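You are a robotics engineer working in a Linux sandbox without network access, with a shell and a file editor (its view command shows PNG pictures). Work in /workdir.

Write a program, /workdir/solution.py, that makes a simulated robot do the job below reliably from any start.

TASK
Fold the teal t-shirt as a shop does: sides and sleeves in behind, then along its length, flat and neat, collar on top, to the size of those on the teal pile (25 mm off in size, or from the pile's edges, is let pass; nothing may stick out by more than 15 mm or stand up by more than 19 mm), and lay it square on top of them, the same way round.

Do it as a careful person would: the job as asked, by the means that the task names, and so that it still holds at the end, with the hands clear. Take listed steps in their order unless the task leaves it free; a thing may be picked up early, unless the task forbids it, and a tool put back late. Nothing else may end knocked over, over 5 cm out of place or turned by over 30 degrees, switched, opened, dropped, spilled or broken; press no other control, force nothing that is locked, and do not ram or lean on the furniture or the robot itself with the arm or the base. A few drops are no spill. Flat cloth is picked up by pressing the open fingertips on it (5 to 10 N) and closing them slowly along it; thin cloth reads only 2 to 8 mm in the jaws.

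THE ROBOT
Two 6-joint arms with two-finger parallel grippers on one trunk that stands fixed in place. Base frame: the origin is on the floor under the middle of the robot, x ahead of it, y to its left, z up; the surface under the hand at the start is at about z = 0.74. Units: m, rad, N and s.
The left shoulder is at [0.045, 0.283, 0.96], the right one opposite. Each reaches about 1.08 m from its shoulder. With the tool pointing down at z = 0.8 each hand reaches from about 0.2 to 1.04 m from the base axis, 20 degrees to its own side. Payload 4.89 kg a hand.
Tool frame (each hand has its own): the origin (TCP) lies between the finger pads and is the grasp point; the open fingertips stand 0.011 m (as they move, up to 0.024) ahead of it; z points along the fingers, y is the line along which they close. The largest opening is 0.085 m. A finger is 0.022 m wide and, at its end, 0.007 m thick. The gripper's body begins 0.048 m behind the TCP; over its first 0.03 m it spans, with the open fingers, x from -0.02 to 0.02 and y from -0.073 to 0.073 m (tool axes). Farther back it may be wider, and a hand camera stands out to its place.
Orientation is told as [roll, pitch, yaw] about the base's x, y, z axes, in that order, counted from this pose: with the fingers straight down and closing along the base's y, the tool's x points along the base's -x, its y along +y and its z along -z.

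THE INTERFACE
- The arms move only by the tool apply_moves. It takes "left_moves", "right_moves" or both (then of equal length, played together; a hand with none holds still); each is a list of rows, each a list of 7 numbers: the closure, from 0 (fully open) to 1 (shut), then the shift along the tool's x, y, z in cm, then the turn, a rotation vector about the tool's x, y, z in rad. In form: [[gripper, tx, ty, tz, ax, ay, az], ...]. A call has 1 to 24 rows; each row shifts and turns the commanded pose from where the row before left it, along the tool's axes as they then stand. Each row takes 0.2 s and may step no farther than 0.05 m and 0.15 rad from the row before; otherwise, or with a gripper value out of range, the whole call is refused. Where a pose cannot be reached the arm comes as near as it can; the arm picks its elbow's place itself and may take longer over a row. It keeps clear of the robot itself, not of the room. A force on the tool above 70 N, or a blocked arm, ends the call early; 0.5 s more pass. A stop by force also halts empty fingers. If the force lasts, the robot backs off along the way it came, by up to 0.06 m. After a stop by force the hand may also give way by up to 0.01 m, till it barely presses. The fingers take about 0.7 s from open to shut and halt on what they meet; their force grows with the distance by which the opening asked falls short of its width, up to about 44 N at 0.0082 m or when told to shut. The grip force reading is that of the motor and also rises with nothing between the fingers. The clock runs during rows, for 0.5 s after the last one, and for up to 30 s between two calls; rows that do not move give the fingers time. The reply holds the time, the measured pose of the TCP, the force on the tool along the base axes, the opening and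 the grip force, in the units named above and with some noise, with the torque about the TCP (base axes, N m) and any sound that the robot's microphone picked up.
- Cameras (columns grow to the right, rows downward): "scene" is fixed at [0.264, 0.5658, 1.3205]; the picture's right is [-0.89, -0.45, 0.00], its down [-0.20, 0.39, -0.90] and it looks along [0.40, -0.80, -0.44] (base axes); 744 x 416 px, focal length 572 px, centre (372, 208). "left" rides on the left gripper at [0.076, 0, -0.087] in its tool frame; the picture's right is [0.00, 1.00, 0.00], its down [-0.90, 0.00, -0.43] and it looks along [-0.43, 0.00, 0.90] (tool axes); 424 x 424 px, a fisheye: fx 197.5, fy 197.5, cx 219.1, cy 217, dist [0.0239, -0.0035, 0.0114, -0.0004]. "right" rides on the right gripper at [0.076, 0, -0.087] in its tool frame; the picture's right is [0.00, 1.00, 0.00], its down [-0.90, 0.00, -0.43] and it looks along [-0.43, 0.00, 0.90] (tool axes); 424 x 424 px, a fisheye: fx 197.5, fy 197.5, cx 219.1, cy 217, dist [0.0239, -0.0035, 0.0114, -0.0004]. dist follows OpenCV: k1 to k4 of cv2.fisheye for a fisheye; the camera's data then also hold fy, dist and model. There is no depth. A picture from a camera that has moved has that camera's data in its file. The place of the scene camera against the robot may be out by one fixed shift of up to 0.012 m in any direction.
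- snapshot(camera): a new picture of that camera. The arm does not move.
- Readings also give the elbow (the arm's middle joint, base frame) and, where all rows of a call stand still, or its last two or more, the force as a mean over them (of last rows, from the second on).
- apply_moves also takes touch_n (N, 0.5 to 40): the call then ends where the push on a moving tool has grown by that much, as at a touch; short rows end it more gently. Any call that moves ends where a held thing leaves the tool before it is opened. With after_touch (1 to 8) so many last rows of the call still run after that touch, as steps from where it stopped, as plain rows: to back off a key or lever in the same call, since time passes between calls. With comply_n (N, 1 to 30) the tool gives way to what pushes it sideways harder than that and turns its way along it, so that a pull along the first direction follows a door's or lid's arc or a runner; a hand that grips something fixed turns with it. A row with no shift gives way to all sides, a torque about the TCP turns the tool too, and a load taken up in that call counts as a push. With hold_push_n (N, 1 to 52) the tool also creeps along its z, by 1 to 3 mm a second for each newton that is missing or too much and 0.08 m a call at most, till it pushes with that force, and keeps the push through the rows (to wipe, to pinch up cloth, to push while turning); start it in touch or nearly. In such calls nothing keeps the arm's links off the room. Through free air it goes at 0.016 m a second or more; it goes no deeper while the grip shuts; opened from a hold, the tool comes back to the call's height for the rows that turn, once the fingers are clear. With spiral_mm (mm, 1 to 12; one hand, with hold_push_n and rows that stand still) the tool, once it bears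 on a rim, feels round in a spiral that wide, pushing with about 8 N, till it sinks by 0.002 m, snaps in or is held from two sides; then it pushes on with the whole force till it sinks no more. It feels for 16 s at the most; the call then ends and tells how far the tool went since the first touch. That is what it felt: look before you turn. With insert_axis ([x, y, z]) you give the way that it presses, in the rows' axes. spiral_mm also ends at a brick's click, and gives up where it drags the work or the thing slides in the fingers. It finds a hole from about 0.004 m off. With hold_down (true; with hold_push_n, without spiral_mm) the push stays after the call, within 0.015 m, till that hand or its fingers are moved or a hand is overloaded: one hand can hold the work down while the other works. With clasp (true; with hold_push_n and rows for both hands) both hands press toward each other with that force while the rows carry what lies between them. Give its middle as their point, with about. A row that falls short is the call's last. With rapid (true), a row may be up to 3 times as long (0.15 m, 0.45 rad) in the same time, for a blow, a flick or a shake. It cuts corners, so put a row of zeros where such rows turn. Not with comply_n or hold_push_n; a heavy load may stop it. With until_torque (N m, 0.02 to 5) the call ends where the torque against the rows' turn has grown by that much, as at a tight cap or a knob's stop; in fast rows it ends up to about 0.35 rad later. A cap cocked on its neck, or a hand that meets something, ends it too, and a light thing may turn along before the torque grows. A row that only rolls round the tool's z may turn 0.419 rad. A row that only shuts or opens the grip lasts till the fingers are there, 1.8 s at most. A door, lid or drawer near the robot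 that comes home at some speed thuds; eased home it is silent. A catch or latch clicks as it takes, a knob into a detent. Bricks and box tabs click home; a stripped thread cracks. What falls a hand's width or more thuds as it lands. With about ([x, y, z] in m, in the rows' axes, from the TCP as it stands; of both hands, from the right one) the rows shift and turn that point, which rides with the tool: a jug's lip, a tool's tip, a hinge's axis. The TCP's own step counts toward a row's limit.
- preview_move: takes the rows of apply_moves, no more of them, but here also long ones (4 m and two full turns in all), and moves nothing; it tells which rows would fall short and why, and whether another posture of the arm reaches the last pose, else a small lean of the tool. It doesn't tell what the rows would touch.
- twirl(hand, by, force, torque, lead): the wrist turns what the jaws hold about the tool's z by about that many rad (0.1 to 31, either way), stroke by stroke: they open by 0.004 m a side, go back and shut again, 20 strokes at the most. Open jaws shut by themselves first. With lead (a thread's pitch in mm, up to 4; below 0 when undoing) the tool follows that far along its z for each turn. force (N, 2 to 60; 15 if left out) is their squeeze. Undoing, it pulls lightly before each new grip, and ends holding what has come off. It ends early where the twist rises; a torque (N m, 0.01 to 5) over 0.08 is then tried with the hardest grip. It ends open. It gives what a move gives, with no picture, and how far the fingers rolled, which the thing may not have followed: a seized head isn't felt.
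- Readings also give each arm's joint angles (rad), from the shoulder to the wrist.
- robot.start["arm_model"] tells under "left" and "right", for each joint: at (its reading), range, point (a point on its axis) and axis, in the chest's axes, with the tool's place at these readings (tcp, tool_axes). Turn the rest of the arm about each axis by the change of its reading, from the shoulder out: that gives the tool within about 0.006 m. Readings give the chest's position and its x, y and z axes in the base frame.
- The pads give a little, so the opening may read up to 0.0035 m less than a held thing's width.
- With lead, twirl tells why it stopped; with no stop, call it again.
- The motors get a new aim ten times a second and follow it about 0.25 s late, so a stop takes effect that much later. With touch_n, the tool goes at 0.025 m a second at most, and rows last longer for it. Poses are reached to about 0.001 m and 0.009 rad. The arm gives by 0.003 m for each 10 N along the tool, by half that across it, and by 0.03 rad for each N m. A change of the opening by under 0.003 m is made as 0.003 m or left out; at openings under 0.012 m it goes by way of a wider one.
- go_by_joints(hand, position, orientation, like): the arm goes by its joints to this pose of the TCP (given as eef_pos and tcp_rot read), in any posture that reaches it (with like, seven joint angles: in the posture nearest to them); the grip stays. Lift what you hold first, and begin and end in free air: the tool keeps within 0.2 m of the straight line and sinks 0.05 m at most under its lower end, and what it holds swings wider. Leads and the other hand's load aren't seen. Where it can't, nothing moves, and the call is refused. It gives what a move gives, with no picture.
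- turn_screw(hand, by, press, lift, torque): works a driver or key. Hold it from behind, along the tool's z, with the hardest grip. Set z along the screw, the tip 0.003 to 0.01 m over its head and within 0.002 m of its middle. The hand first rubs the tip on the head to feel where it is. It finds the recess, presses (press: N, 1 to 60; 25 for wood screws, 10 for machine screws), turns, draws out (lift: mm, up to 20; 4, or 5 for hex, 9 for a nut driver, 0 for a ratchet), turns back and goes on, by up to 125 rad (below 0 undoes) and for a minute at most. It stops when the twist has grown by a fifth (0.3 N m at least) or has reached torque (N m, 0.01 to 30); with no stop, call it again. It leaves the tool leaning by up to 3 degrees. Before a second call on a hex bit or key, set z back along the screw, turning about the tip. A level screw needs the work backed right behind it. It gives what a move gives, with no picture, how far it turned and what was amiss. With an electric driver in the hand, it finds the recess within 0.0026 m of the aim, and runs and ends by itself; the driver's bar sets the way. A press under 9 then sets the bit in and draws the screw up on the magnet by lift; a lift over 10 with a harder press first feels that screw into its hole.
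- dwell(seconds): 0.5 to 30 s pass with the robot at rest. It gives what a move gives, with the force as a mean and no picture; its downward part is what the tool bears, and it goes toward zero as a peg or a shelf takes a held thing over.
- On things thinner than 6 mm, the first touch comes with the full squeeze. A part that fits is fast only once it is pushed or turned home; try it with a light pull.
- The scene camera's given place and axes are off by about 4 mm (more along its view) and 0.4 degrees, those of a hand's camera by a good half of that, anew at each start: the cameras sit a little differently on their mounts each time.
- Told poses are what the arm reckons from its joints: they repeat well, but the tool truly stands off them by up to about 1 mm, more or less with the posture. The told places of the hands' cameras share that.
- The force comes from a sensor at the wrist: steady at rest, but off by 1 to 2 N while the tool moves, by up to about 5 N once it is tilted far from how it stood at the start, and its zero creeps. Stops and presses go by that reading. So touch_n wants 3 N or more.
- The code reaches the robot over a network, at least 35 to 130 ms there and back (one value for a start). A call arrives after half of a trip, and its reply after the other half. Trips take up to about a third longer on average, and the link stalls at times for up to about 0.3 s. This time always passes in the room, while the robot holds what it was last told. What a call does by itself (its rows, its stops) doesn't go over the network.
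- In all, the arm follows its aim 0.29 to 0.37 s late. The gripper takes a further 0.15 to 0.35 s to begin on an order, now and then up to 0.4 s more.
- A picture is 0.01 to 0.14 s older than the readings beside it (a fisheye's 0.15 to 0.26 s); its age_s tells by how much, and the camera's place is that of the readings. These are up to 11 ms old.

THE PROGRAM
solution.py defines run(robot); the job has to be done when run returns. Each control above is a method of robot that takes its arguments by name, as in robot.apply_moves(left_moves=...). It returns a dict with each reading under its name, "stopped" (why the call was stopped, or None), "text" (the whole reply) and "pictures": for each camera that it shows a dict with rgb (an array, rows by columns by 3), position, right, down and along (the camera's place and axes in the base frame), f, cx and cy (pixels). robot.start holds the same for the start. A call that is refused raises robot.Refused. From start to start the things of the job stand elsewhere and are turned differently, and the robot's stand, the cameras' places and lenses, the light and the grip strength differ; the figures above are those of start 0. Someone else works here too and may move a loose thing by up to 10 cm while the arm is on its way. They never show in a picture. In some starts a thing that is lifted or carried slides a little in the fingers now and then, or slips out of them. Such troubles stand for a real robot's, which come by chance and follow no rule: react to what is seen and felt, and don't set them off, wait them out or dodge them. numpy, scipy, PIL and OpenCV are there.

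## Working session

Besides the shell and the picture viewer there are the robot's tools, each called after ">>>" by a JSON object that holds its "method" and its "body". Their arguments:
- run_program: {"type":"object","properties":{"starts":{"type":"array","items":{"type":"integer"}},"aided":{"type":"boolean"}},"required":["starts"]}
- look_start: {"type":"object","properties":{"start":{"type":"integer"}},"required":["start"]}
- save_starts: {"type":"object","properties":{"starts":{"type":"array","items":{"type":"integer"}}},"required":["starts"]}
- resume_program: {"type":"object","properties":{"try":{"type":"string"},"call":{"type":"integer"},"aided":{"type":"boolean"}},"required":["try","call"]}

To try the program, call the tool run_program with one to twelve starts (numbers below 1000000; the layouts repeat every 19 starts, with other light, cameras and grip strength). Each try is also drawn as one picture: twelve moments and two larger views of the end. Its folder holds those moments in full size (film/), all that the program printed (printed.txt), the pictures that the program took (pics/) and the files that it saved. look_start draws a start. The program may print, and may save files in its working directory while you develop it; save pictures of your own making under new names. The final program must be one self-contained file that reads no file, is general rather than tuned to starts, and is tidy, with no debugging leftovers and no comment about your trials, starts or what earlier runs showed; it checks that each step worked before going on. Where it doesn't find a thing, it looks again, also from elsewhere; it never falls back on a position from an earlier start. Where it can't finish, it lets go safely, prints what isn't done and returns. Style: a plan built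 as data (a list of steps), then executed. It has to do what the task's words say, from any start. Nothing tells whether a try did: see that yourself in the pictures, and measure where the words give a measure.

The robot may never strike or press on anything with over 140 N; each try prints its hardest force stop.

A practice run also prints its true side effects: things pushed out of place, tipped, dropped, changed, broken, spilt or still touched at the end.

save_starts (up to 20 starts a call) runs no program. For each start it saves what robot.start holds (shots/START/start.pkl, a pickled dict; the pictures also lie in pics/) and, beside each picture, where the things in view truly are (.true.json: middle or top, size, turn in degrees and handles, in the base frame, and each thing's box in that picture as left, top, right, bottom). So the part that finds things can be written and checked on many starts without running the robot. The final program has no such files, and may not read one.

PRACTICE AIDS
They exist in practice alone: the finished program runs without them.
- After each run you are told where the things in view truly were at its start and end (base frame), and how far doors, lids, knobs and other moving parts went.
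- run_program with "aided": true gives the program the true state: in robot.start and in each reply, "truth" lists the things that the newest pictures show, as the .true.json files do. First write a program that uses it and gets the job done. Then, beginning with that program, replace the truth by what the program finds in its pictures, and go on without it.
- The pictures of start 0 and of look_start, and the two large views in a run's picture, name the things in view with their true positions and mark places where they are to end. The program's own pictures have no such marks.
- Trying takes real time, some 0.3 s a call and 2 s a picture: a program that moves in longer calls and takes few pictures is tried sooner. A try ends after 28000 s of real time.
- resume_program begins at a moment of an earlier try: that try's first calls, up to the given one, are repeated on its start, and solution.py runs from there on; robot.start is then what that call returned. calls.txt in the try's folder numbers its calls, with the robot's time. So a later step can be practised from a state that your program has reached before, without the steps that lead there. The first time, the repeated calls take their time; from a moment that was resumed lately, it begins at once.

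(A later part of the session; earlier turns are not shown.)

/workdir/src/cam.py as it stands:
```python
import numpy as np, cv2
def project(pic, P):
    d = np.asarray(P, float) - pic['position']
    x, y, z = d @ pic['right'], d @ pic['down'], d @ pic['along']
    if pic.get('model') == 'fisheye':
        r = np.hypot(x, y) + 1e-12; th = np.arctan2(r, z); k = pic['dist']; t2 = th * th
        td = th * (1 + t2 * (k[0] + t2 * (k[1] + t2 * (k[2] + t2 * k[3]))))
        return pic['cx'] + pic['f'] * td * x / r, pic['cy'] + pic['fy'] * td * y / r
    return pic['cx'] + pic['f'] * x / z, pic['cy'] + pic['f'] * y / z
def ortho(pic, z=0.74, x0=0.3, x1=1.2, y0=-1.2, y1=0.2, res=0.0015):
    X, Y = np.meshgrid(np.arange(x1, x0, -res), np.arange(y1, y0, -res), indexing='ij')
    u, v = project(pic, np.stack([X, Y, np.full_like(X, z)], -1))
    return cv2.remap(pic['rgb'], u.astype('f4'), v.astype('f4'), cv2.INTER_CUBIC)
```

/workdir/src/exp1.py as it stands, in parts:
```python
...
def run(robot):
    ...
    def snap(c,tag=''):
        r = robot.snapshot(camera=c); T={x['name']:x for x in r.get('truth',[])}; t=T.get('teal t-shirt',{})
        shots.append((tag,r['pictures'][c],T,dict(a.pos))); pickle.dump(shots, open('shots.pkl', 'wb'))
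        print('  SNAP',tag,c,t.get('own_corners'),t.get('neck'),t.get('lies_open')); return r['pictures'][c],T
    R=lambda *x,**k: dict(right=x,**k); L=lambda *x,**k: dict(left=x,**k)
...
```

>>> {"method": "run_program", "body": {"starts": [0,1,2,3,4,5], "aided": true}}

```text
start 0: the program ran to its end; ended at 59 s after 32 calls; force stops 0; side effects: pile tray was pushed out of place; uniform basket was pushed out of place; picture: runs/006_start0/film.png
truly, at the start (base frame, m): teal t-shirt middle [0.603, -0.038, 0.788], its own corners (two of the hem, then the upper outer ends) [[0.612, -0.132, 0.748], [0.584, -0.027, 0.746], [0.734, -0.118, 0.756], [0.544, -0.108, 0.745]], the middle of its top edge [0.636, 0.073, 0.748], 12% lying open; laundry basket middle [0.626, -0.03, 0.782], turned -90.0 degrees
truly, at the end (base frame, m): teal t-shirt middle [0.753, -0.683, 0.772], its own corners (two of the hem, then the upper outer ends) [[0.848, -0.691, 0.763], [0.683, -0.655, 0.741], [0.732, -0.542, 0.749], [0.447, -0.683, 0.745]], the middle of its top edge [0.79, -0.651, 0.754], 20% lying open
truly, parts that move: brown carton left top flap turns from 90 (shut) to 0 (open) degrees: 0 at the start, 0 to 0 on the way, 0 at the end
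1  ['left hand out of reach, approached as far as the arm can: row 4 (row 4: joint 3 at its end (1 is at the shoulder); short by 0.044 m and 0.14 rad)']
  SNAP pre left [[0.611, -0.622, 0.761], [0.585, -0.512, 0.741], [0.567, -0.41, 0.749], [0.614, -0.726, 1.196]] [0.56, -0.691, 0.868] 0.16
 46.0  723 rows 4 dt 2.5 left [0.6121, -0.3082, 0.8772] err 0.1667 [0.2, 0.6, 0.5] 0.0348 0.1  ['left hand out of reach, approached as far as the arm can: row 1 (row 1: joint 3 at its end (1 is at the shoulder); short by 0.079 m and 0.192 rad)']
  SNAP shut left [[0.611, -0.622, 0.761], [0.585, -0.512, 0.741], [0.567, -0.41, 0.749], [0.614, -0.726, 1.196]] [0.56, -0.692, 0.868] 0.16
 48.5  751 rows 8 dt 2.5 left [0.6109, -0.3097, 0.8782] err 0.6602 [0.2, 0.5, 0.4] 0.0 34.7  ['left hand out of reach, approached as far as the arm can: row 1 (row 1: joint 3 at its end (1 is at the shoulder); short by 0.068 m and 0.0 rad)']
 48.5  751 rows 8 dt 2.5 right [0.6101, -0.6696, 1.2345] err 0.1722 [0.7, 1.4, -0.9] 0.0035 43.6  ['left hand out of reach, approached as far as the arm can: row 1 (row 1: joint 3 at its end (1 is at the shoulder); short by 0.068 m and 0.0 rad)']
 51.3  783 rows 6 dt 2.8 left [0.6999, 0.1304, 1.3797] err 0.0005 [-1.0, -0.3, -1.0] 0.0 35.2  
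 51.3  783 rows 6 dt 2.8 right [0.7005, -0.67, 1.3795] err 0.0007 [1.5, 3.3, 0.1] 0.0035 43.7  
D 0.8 1.7999999999999998
 52.4  792 rows 1 dt 1.1 left [0.7007, 0.1498, 1.3799] err 0.0007 [-0.5, -0.5, -0.7] 0.0 35.1  
 52.4  792 rows 1 dt 1.1 right [0.7004, -0.69, 1.3797] err 0.0005 [1.7, 3.6, 0.8] 0.0035 43.8  
D 0.8400000000000001 2.05
  SNAP diag scene [[0.722, -0.689, 0.892], [0.681, -0.658, 0.742], [0.675, -0.575, 0.742], [0.722, -0.683, 1.363]] [0.657, -0.667, 1.037] 0.1
  SNAP diag left [[0.726, -0.688, 0.891], [0.681, -0.658, 0.742], [0.675, -0.575, 0.742], [0.722, -0.683, 1.363]] [0.659, -0.661, 1.037] 0.1
  SNAP diag right [[0.725, -0.687, 0.892], [0.681, -0.658, 0.742], [0.675, -0.575, 0.743], [0.722, -0.683, 1.363]] [0.66, -0.658, 1.037] 0.1
 58.9  844 rows 18 dt 6.5 left [0.6013, 0.2996, 1.1] err 0.0014 [0.2, 0.3, -0.2] 0.0853 0.0  
 58.9  844 rows 18 dt 6.5 right [0.7216, -0.3002, 1.1493] err 0.0018 [0.8, 0.7, 0.3] 0.0853 0.0  
  SNAP laid right [[0.848, -0.691, 0.763], [0.683, -0.655, 0.741], [0.732, -0.542, 0.749], [0.447, -0.683, 0.745]] [0.79, -0.651, 0.754] 0.2
  SNAP laid scene [[0.848, -0.691, 0.763], [0.683, -0.655, 0.741], [0.732, -0.542, 0.749], [0.447, -0.683, 0.745]] [0.79, -0.651, 0.754] 0.2

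start 1: the program ran to its end; ended at 54 s after 31 calls; force stops 0; side effects: uniform basket was pushed out of place; pile tray was pushed out of place; picture: runs/006_start1/film.png
truly, at the start (base frame, m): teal t-shirt middle [0.601, -0.038, 0.788], its own corners (two of the hem, then the upper outer ends) [[0.621, -0.131, 0.748], [0.581, -0.03, 0.745], [0.74, -0.102, 0.756], [0.55, -0.114, 0.745]], the middle of its top edge [0.62, 0.076, 0.748], 12% lying open; laundry basket middle [0.623, -0.028, 0.782], turned -83.0 degrees
truly, at the end (base frame, m): teal t-shirt middle [0.735, -0.647, 0.766], its own corners (two of the hem, then the upper outer ends) [[0.848, -0.68, 0.745], [0.696, -0.447, 0.742], [0.709, -0.659, 0.741], [0.459, -0.681, 0.755]], the middle of its top edge [0.81, -0.712, 0.803], 24% lying open
745], [0.676, -0.306, 0.742], [0.574, -0.473, 0.741], [0.599, -0.719, 1.191]] [0.575, -0.718, 0.815] 0.22
tip [ 0.668  -0.2955]
 41.2  629 rows 5 dt 2.9 left [0.6671, -0.2672, 0.8491] err 0.1012 [0.1, 0.6, 0.7] 0.0547 0.1  ['left hand out of reach, approached as far as the arm can: row 3 (row 3: joint 3 at its end (1 is at the shoulder); short by 0.052 m and 0.017 rad)']
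  SNAP pre left [[0.627, -0.618, 0.745], [0.676, -0.306, 0.742], [0.574, -0.473, 0.741], [0.599, -0.719, 1.191]] [0.575, -0.718, 0.815] 0.22
 42.9  647 rows 3 dt 1.7 left [0.6653, -0.2718, 0.8376] err 0.0851 [0.3, 0.6, 0.2] 0.0349 0.1  ['left hand out of reach, approached as far as the arm can: row 1 (row 1: joint 3 at its end (1 is at the shoulder); short by 0.086 m and 0.017 rad)']
  SNAP shut left [[0.627, -0.618, 0.745], [0.676, -0.306, 0.742], [0.574, -0.473, 0.741], [0.599, -0.719, 1.191]] [0.575, -0.718, 0.815] 0.22
 44.6  668 rows 6 dt 1.7 right [0.6213, -0.6198, 1.2507] err 0.1544 [-1.0, 0.0, 0.0] 0.0029 32.0  ['left hand out of reach, approached as far as the arm can: row 1 (row 1: joint 3 at its end (1 is at the shoulder); short by 0.113 m and 0.0 rad)']
 44.6  668 rows 6 dt 1.7 left [0.6648, -0.2731, 0.8437] err 0.6600 [0.2, 0.4, 0.1] 0.0 25.4  ['left hand out of reach, approached as far as the arm can: row 1 (row 1: joint 3 at its end (1 is at the shoulder); short by 0.113 m and 0.0 rad)']
 47.5  701 rows 6 dt 2.9 right [0.7002, -0.6696, 1.3801] err 0.0005 [-2.3, -0.1, 0.5] 0.0029 31.1  
 47.5  701 rows 6 dt 2.9 left [0.7003, 0.1295, 1.3812] err 0.0013 [-2.1, -5.3, -1.6] 0.0 25.7  
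D 0.8 2.6
  SNAP diag scene [[0.776, -0.678, 0.839], [0.697, -0.444, 0.742], [0.705, -0.658, 0.741], [0.709, -0.668, 1.352]] [0.745, -0.74, 0.985] 0.15
  SNAP diag left [[0.772, -0.671, 0.839], [0.697, -0.444, 0.742], [0.705, -0.658, 0.741], [0.709, -0.668, 1.352]] [0.74, -0.734, 0.984] 0.15
  SNAP diag right [[0.769, -0.666, 0.838], [0.698, -0.444, 0.742], [0.705, -0.658, 0.741], [0.709, -0.668, 1.352]] [0.741, -0.732, 0.983] 0.15
 53.7  763 rows 17 dt 6.2 right [0.7211, -0.3015, 1.1497] err 0.0019 [-0.2, 0.2, 0.3] 0.0853 0.0  
 53.7  763 rows 17 dt 6.2 left [0.6005, 0.301, 1.1002] err 0.0011 [0.3, 0.3, 0.0] 0.0853 0.1  
  SNAP laid right [[0.848, -0.68, 0.745], [0.696, -0.447, 0.742], [0.709, -0.659, 0.741], [0.459, -0.681, 0.755]] [0.81, -0.712, 0.803] 0.24
  SNAP laid scene [[0.848, -0.68, 0.745], [0.696, -0.447, 0.742], [0.709, -0.659, 0.741], [0.459, -0.681, 0.755]] [0.81, -0.712, 0.803] 0.24

start 2: the program ran to its end; ended at 64 s after 38 calls; force stops 0; side effects: pile tray was pushed out of place; uniform basket was pushed out of place; picture: runs/006_start2/film.png
truly, at the start (base frame, m): teal t-shirt middle [0.535, -0.02, 0.788], its own corners (two of the hem, then the upper outer ends) [[0.543, -0.114, 0.748], [0.516, -0.009, 0.746], [0.665, -0.101, 0.756], [0.475, -0.089, 0.745]], the middle of its top edge [0.568, 0.091, 0.748], 12% lying open; laundry basket middle [0.558, -0.012, 0.782], turned -90.0 degrees
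truly, at the end (base frame, m): teal t-shirt middle [0.756, -0.778, 0.8], its own corners (two of the hem, then the upper outer ends) [[0.87, -0.786, 0.751], [0.813, -0.627, 0.743], [0.75, -0.727, 0.753], [0.446, -0.811, 0.776]], the middle of its top edge [0.799, -0.823, 0.785], 20% lying open
42.5  
D 0.8 -0.04999999999999999
 52.4  775 rows 1 dt 1.8 left [0.7008, 0.1505, 1.379] err 0.0014 [-0.7, -0.1, -0.9] 0.0 34.1  
 52.4  775 rows 1 dt 1.8 right [0.7001, -0.6896, 1.3798] err 0.0005 [-0.7, 0.0, -2.2] 0.0036 42.7  
D 0.8400000000000001 0.05
 53.3  784 rows 1 dt 0.9 left [0.7001, 0.171, 1.3793] err 0.0012 [-0.7, 0.1, -1.1] 0.0 34.2  
 53.3  784 rows 1 dt 0.9 right [0.6996, -0.7099, 1.3805] err 0.0006 [-0.9, 0.4, -1.4] 0.0036 43.0  
D 0.8800000000000001 0.15000000000000002
 54.2  792 rows 1 dt 0.9 left [0.7, 0.1905, 1.3798] err 0.0005 [-0.8, -0.1, -0.8] 0.0 33.6  
 54.2  792 rows 1 dt 0.9 right [0.6997, -0.7291, 1.3808] err 0.0012 [-0.9, 0.1, -1.4] 0.0036 42.8  
D 0.9200000000000002 0.1
 55.1  800 rows 1 dt 0.9 left [0.7005, 0.2101, 1.3796] err 0.0006 [-0.8, 0.0, -0.8] 0.0 33.9  
 55.1  800 rows 1 dt 0.9 right [0.7001, -0.7493, 1.3802] err 0.0007 [-0.6, 0.1, -1.5] 0.0036 42.7  
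D 0.9600000000000002 0.05
 56.0  807 rows 1 dt 0.9 left [0.7008, 0.2307, 1.3794] err 0.0012 [-0.8, 0.1, -1.1] 0.0 34.0  
 56.0  807 rows 1 dt 0.9 right [0.6994, -0.7694, 1.3808] err 0.0012 [-0.6, 0.7, -1.9] 0.0036 42.8  
D 1.0000000000000002 0.3
 56.9  816 rows 1 dt 0.9 left [0.7007, 0.2503, 1.3797] err 0.0008 [-1.4, 0.4, -1.0] 0.0 33.9  
 56.9  816 rows 1 dt 0.9 right [0.6997, -0.7891, 1.3808] err 0.0012 [-0.3, 0.1, -2.2] 0.0036 42.5  
D 1.0400000000000003 -0.15000000000000002
 57.8  823 rows 1 dt 0.9 left [0.7007, 0.2714, 1.3794] err 0.0017 [-1.1, 0.2, -1.1] 0.0 33.0  
 57.8  823 rows 1 dt 0.9 right [0.7, -0.8094, 1.381] err 0.0012 [-0.6, 0.1, -2.0] 0.0036 42.8  
D 1.0800000000000003 -0.05
  SNAP diag scene [[0.797, -0.786, 0.878], [0.812, -0.627, 0.743], [0.744, -0.727, 0.752], [0.717, -0.805, 1.355]] [0.678, -0.817, 1.05] 0.1
  SNAP diag left [[0.797, -0.785, 0.878], [0.812, -0.627, 0.743], [0.744, -0.727, 0.752], [0.717, -0.805, 1.356]] [0.68, -0.816, 1.05] 0.1
  SNAP diag right [[0.797, -0.784, 0.878], [0.812, -0.627, 0.743], [0.744, -0.727, 0.752], [0.717, -0.804, 1.356]] [0.678, -0.817, 1.051] 0.1
 63.6  876 rows 18 dt 5.8 left [0.6011, 0.3014, 1.0988] err 0.0021 [0.1, 0.6, -0.7] 0.0853 0.0  
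 63.6  876 rows 18 dt 5.8 right [0.721, -0.2993, 1.1483] err 0.0021 [0.7, 0.3, 0.2] 0.0848 0.0  
  SNAP laid right [[0.87, -0.786, 0.751], [0.813, -0.627, 0.743], [0.75, -0.727, 0.753], [0.446, -0.811, 0.776]] [0.799, -0.823, 0.785] 0.2
  SNAP laid scene [[0.87, -0.786, 0.751], [0.813, -0.627, 0.743], [0.75, -0.727, 0.753], [0.446, -0.811, 0.776]] [0.799, -0.823, 0.785] 0.2

start 3: the program ran to its end; ended at 60 s after 38 calls; force stops 0; side effects: uniform basket was pushed out of place; pile tray was pushed out of place; picture: runs/006_start3/film.png
truly, at the start (base frame, m): teal t-shirt middle [0.602, -0.025, 0.788], its own corners (two of the hem, then the upper outer ends) [[0.597, -0.119, 0.748], [0.585, -0.012, 0.746], [0.719, -0.124, 0.756], [0.533, -0.085, 0.745]], the middle of its top edge [0.652, 0.08, 0.748], 12% lying open; laundry basket middle [0.626, -0.02, 0.782], turned -99.0 degrees
truly, at the end (base frame, m): teal t-shirt middle [0.733, -0.773, 0.799], its own corners (two of the hem, then the upper outer ends) [[0.789, -0.786, 0.799], [0.852, -0.674, 0.742], [0.683, -0.714, 0.741], [0.457, -0.805, 0.778]], the middle of its top edge [0.78, -0.856, 0.801], 20% lying open
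err 0.0011 [-0.5, 1.3, -2.2] 0.0032 25.8  
D 0.8 0.8500000000000001
 48.2  728 rows 1 dt 1.9 left [0.6991, 0.1504, 1.3801] err 0.0010 [0.5, -0.3, -2.0] 0.0 19.0  
 48.2  728 rows 1 dt 1.9 right [0.6999, -0.6903, 1.3795] err 0.0006 [-0.5, 1.5, -1.8] 0.0032 25.7  
D 0.8400000000000001 0.9
 49.1  738 rows 1 dt 0.9 left [0.6992, 0.1708, 1.3798] err 0.0011 [-0.1, -0.6, -2.1] 0.0 18.9  
 49.1  738 rows 1 dt 0.9 right [0.6986, -0.71, 1.38] err 0.0014 [-0.6, 2.0, -1.7] 0.0032 25.5  
D 0.8800000000000001 1.3
 50.1  747 rows 1 dt 1.0 left [0.6989, 0.1903, 1.3803] err 0.0012 [0.3, -0.8, -2.3] 0.0 19.2  
 50.1  747 rows 1 dt 1.0 right [0.6989, -0.73, 1.3796] err 0.0012 [-0.3, 2.5, -2.0] 0.0032 25.8  
D 0.9200000000000002 1.65
 51.0  756 rows 1 dt 0.9 left [0.6987, 0.211, 1.38] err 0.0016 [0.6, -0.8, -1.3] 0.0 19.3  
 51.0  756 rows 1 dt 0.9 right [0.6994, -0.7499, 1.3795] err 0.0008 [-0.4, 1.7, -1.4] 0.0032 25.4  
D 0.9600000000000002 1.25
 52.1  765 rows 1 dt 1.1 left [0.6996, 0.2305, 1.3803] err 0.0007 [1.1, -0.5, -1.7] 0.0 19.2  
 52.1  765 rows 1 dt 1.1 right [0.6994, -0.7707, 1.3791] err 0.0013 [-0.5, 1.5, -2.0] 0.0032 25.7  
D 1.0000000000000002 1.0
 53.0  775 rows 1 dt 0.9 left [0.6995, 0.2504, 1.3802] err 0.0007 [0.8, -0.6, -2.2] 0.0 19.5  
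 53.0  775 rows 1 dt 0.9 right [0.6986, -0.7902, 1.3801] err 0.0014 [-0.5, 1.3, -1.1] 0.0032 25.7  
D 1.0400000000000003 0.95
 54.0  784 rows 1 dt 1.0 left [0.6995, 0.2708, 1.3803] err 0.0010 [0.3, -0.3, -1.9] 0.0 18.2  
 54.0  784 rows 1 dt 1.0 right [0.699, -0.8097, 1.38] err 0.0010 [-0.9, 2.1, -1.6] 0.0032 25.3  
D 1.0800000000000003 1.2
  SNAP diag scene [[0.742, -0.784, 0.863], [0.849, -0.675, 0.742], [0.678, -0.707, 0.741], [0.72, -0.802, 1.36]] [0.693, -0.836, 1.028] 0.1
  SNAP diag left [[0.741, -0.784, 0.863], [0.849, -0.675, 0.742], [0.678, -0.707, 0.741], [0.72, -0.802, 1.36]] [0.693, -0.84, 1.029] 0.11
  SNAP diag right [[0.741, -0.783, 0.863], [0.849, -0.675, 0.742], [0.678, -0.707, 0.741], [0.72, -0.802, 1.36]] [0.691, -0.838, 1.029] 0.11
 59.7  838 rows 18 dt 5.7 left [0.5993, 0.3013, 1.1002] err 0.0015 [-0.2, 0.3, -0.5] 0.0853 0.1  
 59.7  838 rows 18 dt 5.7 right [0.7194, -0.3006, 1.1492] err 0.0012 [-0.4, 0.4, -0.3] 0.0848 0.1  
  SNAP laid right [[0.789, -0.786, 0.799], [0.852, -0.674, 0.742], [0.683, -0.714, 0.741], [0.457, -0.805, 0.778]] [0.78, -0.856, 0.801] 0.2
  SNAP laid scene [[0.789, -0.786, 0.799], [0.852, -0.674, 0.742], [0.683, -0.714, 0.741], [0.457, -0.805, 0.778]] [0.78, -0.856, 0.801] 0.2

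start 4: the program crashed; ended at 37 s after 19 calls; force stops 0; side effects: uniform basket was pushed out of place; pile tray was pushed out of place; staff tee is still touched; picture: runs/006_start4/film.png
truly, at the start (base frame, m): teal t-shirt middle [0.558, -0.039, 0.788], its own corners (two of the hem, then the upper outer ends) [[0.57, -0.133, 0.748], [0.539, -0.029, 0.746], [0.691, -0.114, 0.756], [0.501, -0.111, 0.745]], the middle of its top edge [0.587, 0.073, 0.748], 12% lying open; laundry basket middle [0.58, -0.03, 0.782], turned -88.0 degrees
truly, at the end (base frame, m): teal t-shirt middle [0.636, -0.717, 0.983], its own corners (two of the hem, then the upper outer ends) [[0.57, -0.741, 0.747], [0.583, -0.591, 0.741], [0.553, -0.754, 1.057], [0.605, -0.722, 1.189]], the middle of its top edge [0.608, -0.726, 1.067], 10% lying open

tip [ 0.504 -0.119]
 25.9  424 rows 6 dt 2.0 right [0.5148, -0.0975, 0.7623] err 0.0051 [0.7, -1.8, 11.0] 0.0563 3.0  
  SNAP pre right [[0.616, -0.056, 0.783], [0.618, 0.046, 0.767], [0.627, -0.084, 0.741], [0.499, -0.108, 0.741]] [0.596, 0.017, 0.742] 0.14
 28.4  467 rows 3 dt 2.5 right [0.5154, -0.097, 0.7674] err 0.0059 [0.5, -0.8, 12.6] 0.0055 27.9  
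  SNAP shut right [[0.611, -0.055, 0.78], [0.616, 0.046, 0.766], [0.625, -0.086, 0.741], [0.507, -0.114, 0.743]] [0.593, 0.016, 0.742] 0.13
 32.4  549 rows 15 dt 4.0 left [0.5501, 0.3508, 1.0501] err 0.0008 [1.2, -0.7, 1.3] 0.0851 0.1  
 32.4  549 rows 15 dt 4.0 right [0.5205, -0.0211, 1.7206] err 0.0013 [4.5, 1.4, -1.4] 0.0053 26.8  
  SNAP hang2 scene [[0.607, -0.063, 1.271], [0.622, -0.067, 1.161], [0.578, -0.066, 1.588], [0.539, -0.004, 1.703]] [0.541, -0.016, 1.605] 0.07
  SNAP hang2 left [[0.599, -0.047, 1.268], [0.611, -0.046, 1.158], [0.572, -0.062, 1.587], [0.539, -0.004, 1.703]] [0.54, -0.014, 1.604] 0.07
 37.0  618 rows 14 dt 4.6 left [0.6808, 0.0019, 1.0505] err 0.0021 [0.2, -0.6, 1.4] 0.0851 0.0  
 37.0  618 rows 14 dt 4.6 right [0.6006, -0.7205, 1.2198] err 0.0008 [1.4, -1.9, -0.4] 0.0048 25.7  
  SNAP drag2 left [[0.57, -0.741, 0.747], [0.583, -0.591, 0.741], [0.556, -0.752, 1.057], [0.605, -0.722, 1.189]] [0.609, -0.726, 1.067] 0.1
Traceback (most recent call last):
  File "solution.py", line 103, in run
    pic,T=snap('left','drag2'); P=cloth_pts(pic,-0.45); d=a.pos['right'][:2]-P[np.argmax(np.linalg.norm(P-a.pos['right'][:2],axis=1))]; d/=np.linalg.norm(d)
                                  ~~~~~~~~~^^^^^^^^^^^
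  File "solution.py", line 67, in cloth_pts
    n,lab,st,_=cv2.connectedComponentsWithStats(m); k=1+np.argmax(st[1:,4]); i,j=np.nonzero(lab==k)
                                                        ~~~~~~~~~^^^^^^^^^^
ValueError: attempt to get argmax of an empty sequence

start 5: the program crashed; ended at 39 s after 19 calls; force stops 0; side effects: pile tray was pushed out of place; uniform basket was pushed out of place; staff tee is still touched; picture: runs/006_start5/film.png
truly, at the start (base frame, m): teal t-shirt middle [0.595, -0.037, 0.788], its own corners (two of the hem, then the upper outer ends) [[0.606, -0.131, 0.748], [0.576, -0.027, 0.746], [0.727, -0.114, 0.756], [0.537, -0.108, 0.745]], the middle of its top edge [0.625, 0.075, 0.748], 12% lying open; laundry basket middle [0.617, -0.028, 0.782], turned -89.0 degrees
truly, at the end (base frame, m): teal t-shirt middle [0.625, -0.649, 0.885], its own corners (two of the hem, then the upper outer ends) [[0.58, -0.641, 0.748], [0.756, -0.478, 0.742], [0.593, -0.494, 0.748], [0.606, -0.721, 1.188]], the middle of its top edge [0.582, -0.755, 0.884], 15% lying open
15
tip [ 0.4975 -0.135 ]
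 24.6  402 rows 6 dt 2.0 right [0.5091, -0.1119, 0.7621] err 0.0048 [0.2, -1.2, 10.8] 0.0569 2.8  
  SNAP pre right [[0.602, -0.068, 0.769], [0.606, 0.061, 0.758], [0.654, -0.115, 0.744], [0.49, -0.12, 0.741]] [0.589, -0.003, 0.742] 0.15
 30.8  523 rows 3 dt 6.2 right [0.5097, -0.1106, 0.7677] err 0.0065 [1.7, -0.1, 14.3] 0.0065 11.5  
  SNAP shut right [[0.596, -0.067, 0.768], [0.605, 0.061, 0.758], [0.651, -0.115, 0.743], [0.5, -0.127, 0.742]] [0.588, -0.003, 0.742] 0.14
 34.6  595 rows 15 dt 3.8 right [0.52, -0.0197, 1.7203] err 0.0004 [-3.7, -1.9, -2.0] 0.0043 23.2  
 34.6  595 rows 15 dt 3.8 left [0.5501, 0.3504, 1.05] err 0.0004 [0.0, -0.4, 0.2] 0.0852 0.1  
  SNAP hang2 scene [[0.525, -0.019, 1.259], [0.603, 0.008, 1.022], [0.531, -0.005, 1.091], [0.54, -0.001, 1.703]] [0.564, -0.075, 1.425] 0.08
  SNAP hang2 left [[0.529, -0.034, 1.259], [0.611, -0.02, 1.023], [0.54, -0.025, 1.092], [0.54, -0.001, 1.703]] [0.567, -0.082, 1.427] 0.08
 38.6  652 rows 14 dt 4.0 right [0.6, -0.7192, 1.2206] err 0.0010 [-0.7, -0.2, -1.8] 0.0043 24.5  
 38.6  652 rows 14 dt 4.0 left [0.6797, -0.0003, 1.0497] err 0.0005 [-0.5, -0.3, -0.1] 0.0852 0.0  
  SNAP drag2 left [[0.58, -0.641, 0.748], [0.756, -0.478, 0.742], [0.593, -0.494, 0.748], [0.606, -0.721, 1.188]] [0.582, -0.755, 0.884] 0.15
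Traceback (most recent call last):
  File "solution.py", line 103, in run
    pic,T=snap('left','drag2'); P=cloth_pts(pic,-0.45); d=a.pos['right'][:2]-P[np.argmax(np.linalg.norm(P-a.pos['right'][:2],axis=1))]; d/=np.linalg.norm(d)
                                  ~~~~~~~~~^^^^^^^^^^^
  File "solution.py", line 67, in cloth_pts
    n,lab,st,_=cv2.connectedComponentsWithStats(m); k=1+np.argmax(st[1:,4]); i,j=np.nonzero(lab==k)
                                                        ~~~~~~~~~^^^^^^^^^^
ValueError: attempt to get argmax of an empty sequence
```

```bash
cd /workdir; for i in 0 1 2 3 4 5; do echo == $i; grep -E 'var|SNAP (hang2 scene|shut|diag left|laid right)|^D|tip|Err' runs/006_start$i/printed.txt | cut -c1-200; done
```

```text
== 0
var 1
tip [ 0.4975 -0.126 ]
  SNAP shut right [[0.62, -0.057, 0.78], [0.622, 0.093, 0.742], [0.644, -0.063, 0.748], [0.507, -0.108, 0.741]] [0.607, 0.01, 0.742] 0.12
  SNAP hang2 scene [[0.539, 0.004, 1.261], [0.641, 0.026, 1.032], [0.436, 0.028, 1.088], [0.54, -0.002, 1.716]] [0.538, -0.057, 1.397] 0.1
tip [ 0.5895 -0.4015]
  SNAP shut left [[0.611, -0.622, 0.761], [0.585, -0.512, 0.741], [0.567, -0.41, 0.749], [0.614, -0.726, 1.196]] [0.56, -0.692, 0.868] 0.16
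D 0.8 1.7999999999999998
D 0.8400000000000001 2.05
  SNAP diag left [[0.726, -0.688, 0.891], [0.681, -0.658, 0.742], [0.675, -0.575, 0.742], [0.722, -0.683, 1.363]] [0.659, -0.661, 1.037] 0.1
  SNAP laid right [[0.848, -0.691, 0.763], [0.683, -0.655, 0.741], [0.732, -0.542, 0.749], [0.447, -0.683, 0.745]] [0.79, -0.651, 0.754] 0.2
== 1
var 0
tip [ 0.54   -0.1735]
  SNAP shut right [[0.616, -0.059, 0.748], [0.629, 0.047, 0.758], [0.66, -0.018, 0.741], [0.523, -0.156, 0.747]] [0.593, 0.026, 0.741] 0.15
  SNAP hang2 scene [[0.577, 0.014, 1.201], [0.587, 0.09, 0.968], [0.559, -0.058, 1.028], [0.536, -0.007, 1.701]] [0.596, -0.054, 1.343] 0.08
tip [ 0.668  -0.2955]
  SNAP shut left [[0.627, -0.618, 0.745], [0.676, -0.306, 0.742], [0.574, -0.473, 0.741], [0.599, -0.719, 1.191]] [0.575, -0.718, 0.815] 0.22
D 0.8 2.6
  SNAP diag left [[0.772, -0.671, 0.839], [0.697, -0.444, 0.742], [0.705, -0.658, 0.741], [0.709, -0.668, 1.352]] [0.74, -0.734, 0.984] 0.15
  SNAP laid right [[0.848, -0.68, 0.745], [0.696, -0.447, 0.742], [0.709, -0.659, 0.741], [0.459, -0.681, 0.755]] [0.81, -0.712, 0.803] 0.24
== 2
var 1
tip [ 0.498 -0.11 ]
  SNAP shut right [[0.608, -0.065, 0.775], [0.649, -0.07, 0.752], [0.582, -0.09, 0.741], [0.504, -0.1, 0.741]] [0.558, -0.006, 0.743] 0.13
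  SNAP hang2 scene [[0.602, -0.009, 1.24], [0.602, 0.032, 1.014], [0.553, -0.027, 1.087], [0.541, -0.002, 1.706]] [0.495, -0.043, 1.416] 0.09
tip [ 0.6995 -0.438 ]
  SNAP shut left [[0.653, -0.663, 0.741], [0.687, -0.431, 0.742], [0.588, -0.532, 0.741], [0.607, -0.722, 1.19]] [0.549, -0.705, 0.884] 0.15
D 0.8 -0.04999999999999999
D 0.8400000000000001 0.05
D 0.8800000000000001 0.15000000000000002
D 0.9200000000000002 0.1
D 0.9600000000000002 0.05
D 1.0000000000000002 0.3
D 1.0400000000000003 -0.15000000000000002
D 1.0800000000000003 -0.05
  SNAP diag left [[0.797, -0.785, 0.878], [0.812, -0.627, 0.743], [0.744, -0.727, 0.752], [0.717, -0.805, 1.356]] [0.68, -0.816, 1.05] 0.1
  SNAP laid right [[0.87, -0.786, 0.751], [0.813, -0.627, 0.743], [0.75, -0.727, 0.753], [0.446, -0.811, 0.776]] [0.799, -0.823, 0.785] 0.2
== 3
var 1
tip [ 0.489 -0.113]
  SNAP shut right [[0.577, -0.056, 0.794], [0.61, 0.045, 0.79], [0.646, -0.076, 0.75], [0.497, -0.097, 0.741]] [0.594, 0.015, 0.741] 0.12
  SNAP hang2 scene [[0.588, -0.076, 1.238], [0.646, -0.09, 1.005], [0.548, -0.063, 1.067], [0.539, -0.002, 1.712]] [0.5, -0.048, 1.396] 0.09
tip [ 0.5705 -0.435 ]
  SNAP shut left [[0.613, -0.609, 0.755], [0.725, -0.605, 0.742], [0.59, -0.519, 0.741], [0.614, -0.725, 1.193]] [0.568, -0.723, 0.861] 0.15
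D 0.8 0.8500000000000001
D 0.8400000000000001 0.9
D 0.8800000000000001 1.3
D 0.9200000000000002 1.65
D 0.9600000000000002 1.25
D 1.0000000000000002 1.0
D 1.0400000000000003 0.95
D 1.0800000000000003 1.2
  SNAP diag left [[0.741, -0.784, 0.863], [0.849, -0.675, 0.742], [0.678, -0.707, 0.741], [0.72, -0.802, 1.36]] [0.693, -0.84, 1.029] 0.11
  SNAP laid right [[0.789, -0.786, 0.799], [0.852, -0.674, 0.742], [0.683, -0.714, 0.741], [0.457, -0.805, 0.778]] [0.78, -0.856, 0.801] 0.2
== 4
var 1
tip [ 0.504 -0.119]
  SNAP shut right [[0.611, -0.055, 0.78], [0.616, 0.046, 0.766], [0.625, -0.086, 0.741], [0.507, -0.114, 0.743]] [0.593, 0.016, 0.742] 0.13
  SNAP hang2 scene [[0.607, -0.063, 1.271], [0.622, -0.067, 1.161], [0.578, -0.066, 1.588], [0.539, -0.004, 1.703]] [0.541, -0.016, 1.605] 0.07
ValueError: attempt to get argmax of an empty sequence
== 5
var 1
tip [ 0.4975 -0.135 ]
  SNAP shut right [[0.596, -0.067, 0.768], [0.605, 0.061, 0.758], [0.651, -0.115, 0.743], [0.5, -0.127, 0.742]] [0.588, -0.003, 0.742] 0.14
  SNAP hang2 scene [[0.525, -0.019, 1.259], [0.603, 0.008, 1.022], [0.531, -0.005, 1.091], [0.54, -0.001, 1.703]] [0.564, -0.075, 1.425] 0.08
ValueError: attempt to get argmax of an empty sequence
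```

```bash
cd /workdir; cat > show.py <<'EOF'
import sys,pickle,cv2,numpy as np; sys.path.insert(0,'src')
from cam import *
def tile(ims,cols,out='tmp/a.png'):
    H=max(i.shape[0] for i in ims); W=max(i.shape[1] for i in ims)
    ims=[np.pad(i,((0,H-i.shape[0]),(0,W-i.shape[1]),(0,0))) for i in ims]
    while len(ims)%cols: ims.append(ims[0]*0)
    cv2.imwrite(out,np.vstack([np.hstack(ims[k:k+cols]) for k in range(0,len(ims),cols)])[:,:,::-1])
def lab(im,t):
    im=np.ascontiguousarray(im).copy(); cv2.putText(im,t,(4,16),0,0.55,(255,0,0),2); return im
def marks(im,pic,T):
    t=T.get('teal t-shirt')
    if t:
        for k,p in enumerate(t['own_corners']+[t['neck']]):
            u,v=project(pic,p); cv2.putText(im,'hHsSn'[k],(int(u)-4,int(v)+4),0,0.4,(255,255,0) if k<2 else (255,0,255),1)
    return im
EOF
python3 -c "
from show import *
ims=[]
for i in (0,1,4):
    S=pickle.load(open(f'runs/006_start{i}/shots.pkl','rb'))
    for tag,pic,T,_ in S[3:]:
        if pic['rgb'].shape[1]==424 and len(ims)%4<4 and tag in('drag1','shut','hang2','drag2') and sum(1 for _ in ims)<4*((0,1,4).index(i)+1):
            ims.append(lab(marks(pic['rgb'].copy(),pic,T),f'{i} {tag}'))
tile(ims,4)
"; grep -B1 -A1 "SNAP shut right" runs/006_start5/printed.txt | cut -c1-150; cat runs/006_start1/calls.txt | grep apply | tr '\n' ' ' | sed 's/ s apply_moves/,/g'
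```

```text
 30.8  523 rows 3 dt 6.2 right [0.5097, -0.1106, 0.7677] err 0.0065 [1.7, -0.1, 14.3] 0.0065 11.5  
  SNAP shut right [[0.596, -0.067, 0.768], [0.605, 0.061, 0.758], [0.651, -0.115, 0.743], [0.5, -0.127, 0.742]] [0.588, -0.003, 0.742] 0.14
 34.6  595 rows 15 dt 3.8 right [0.52, -0.0197, 1.7203] err 0.0004 [-3.7, -1.9, -2.0] 0.0043 23.2  
1 1.6, 3 7.0, 5 11.2, 6 15.0, 7 20.9, 9 24.5, 11 26.3, 13 28.9, 15 33.7, 18 38.3, 20 41.2, 22 42.9, 24 44.6, 25 47.5, 29 53.7, 
```

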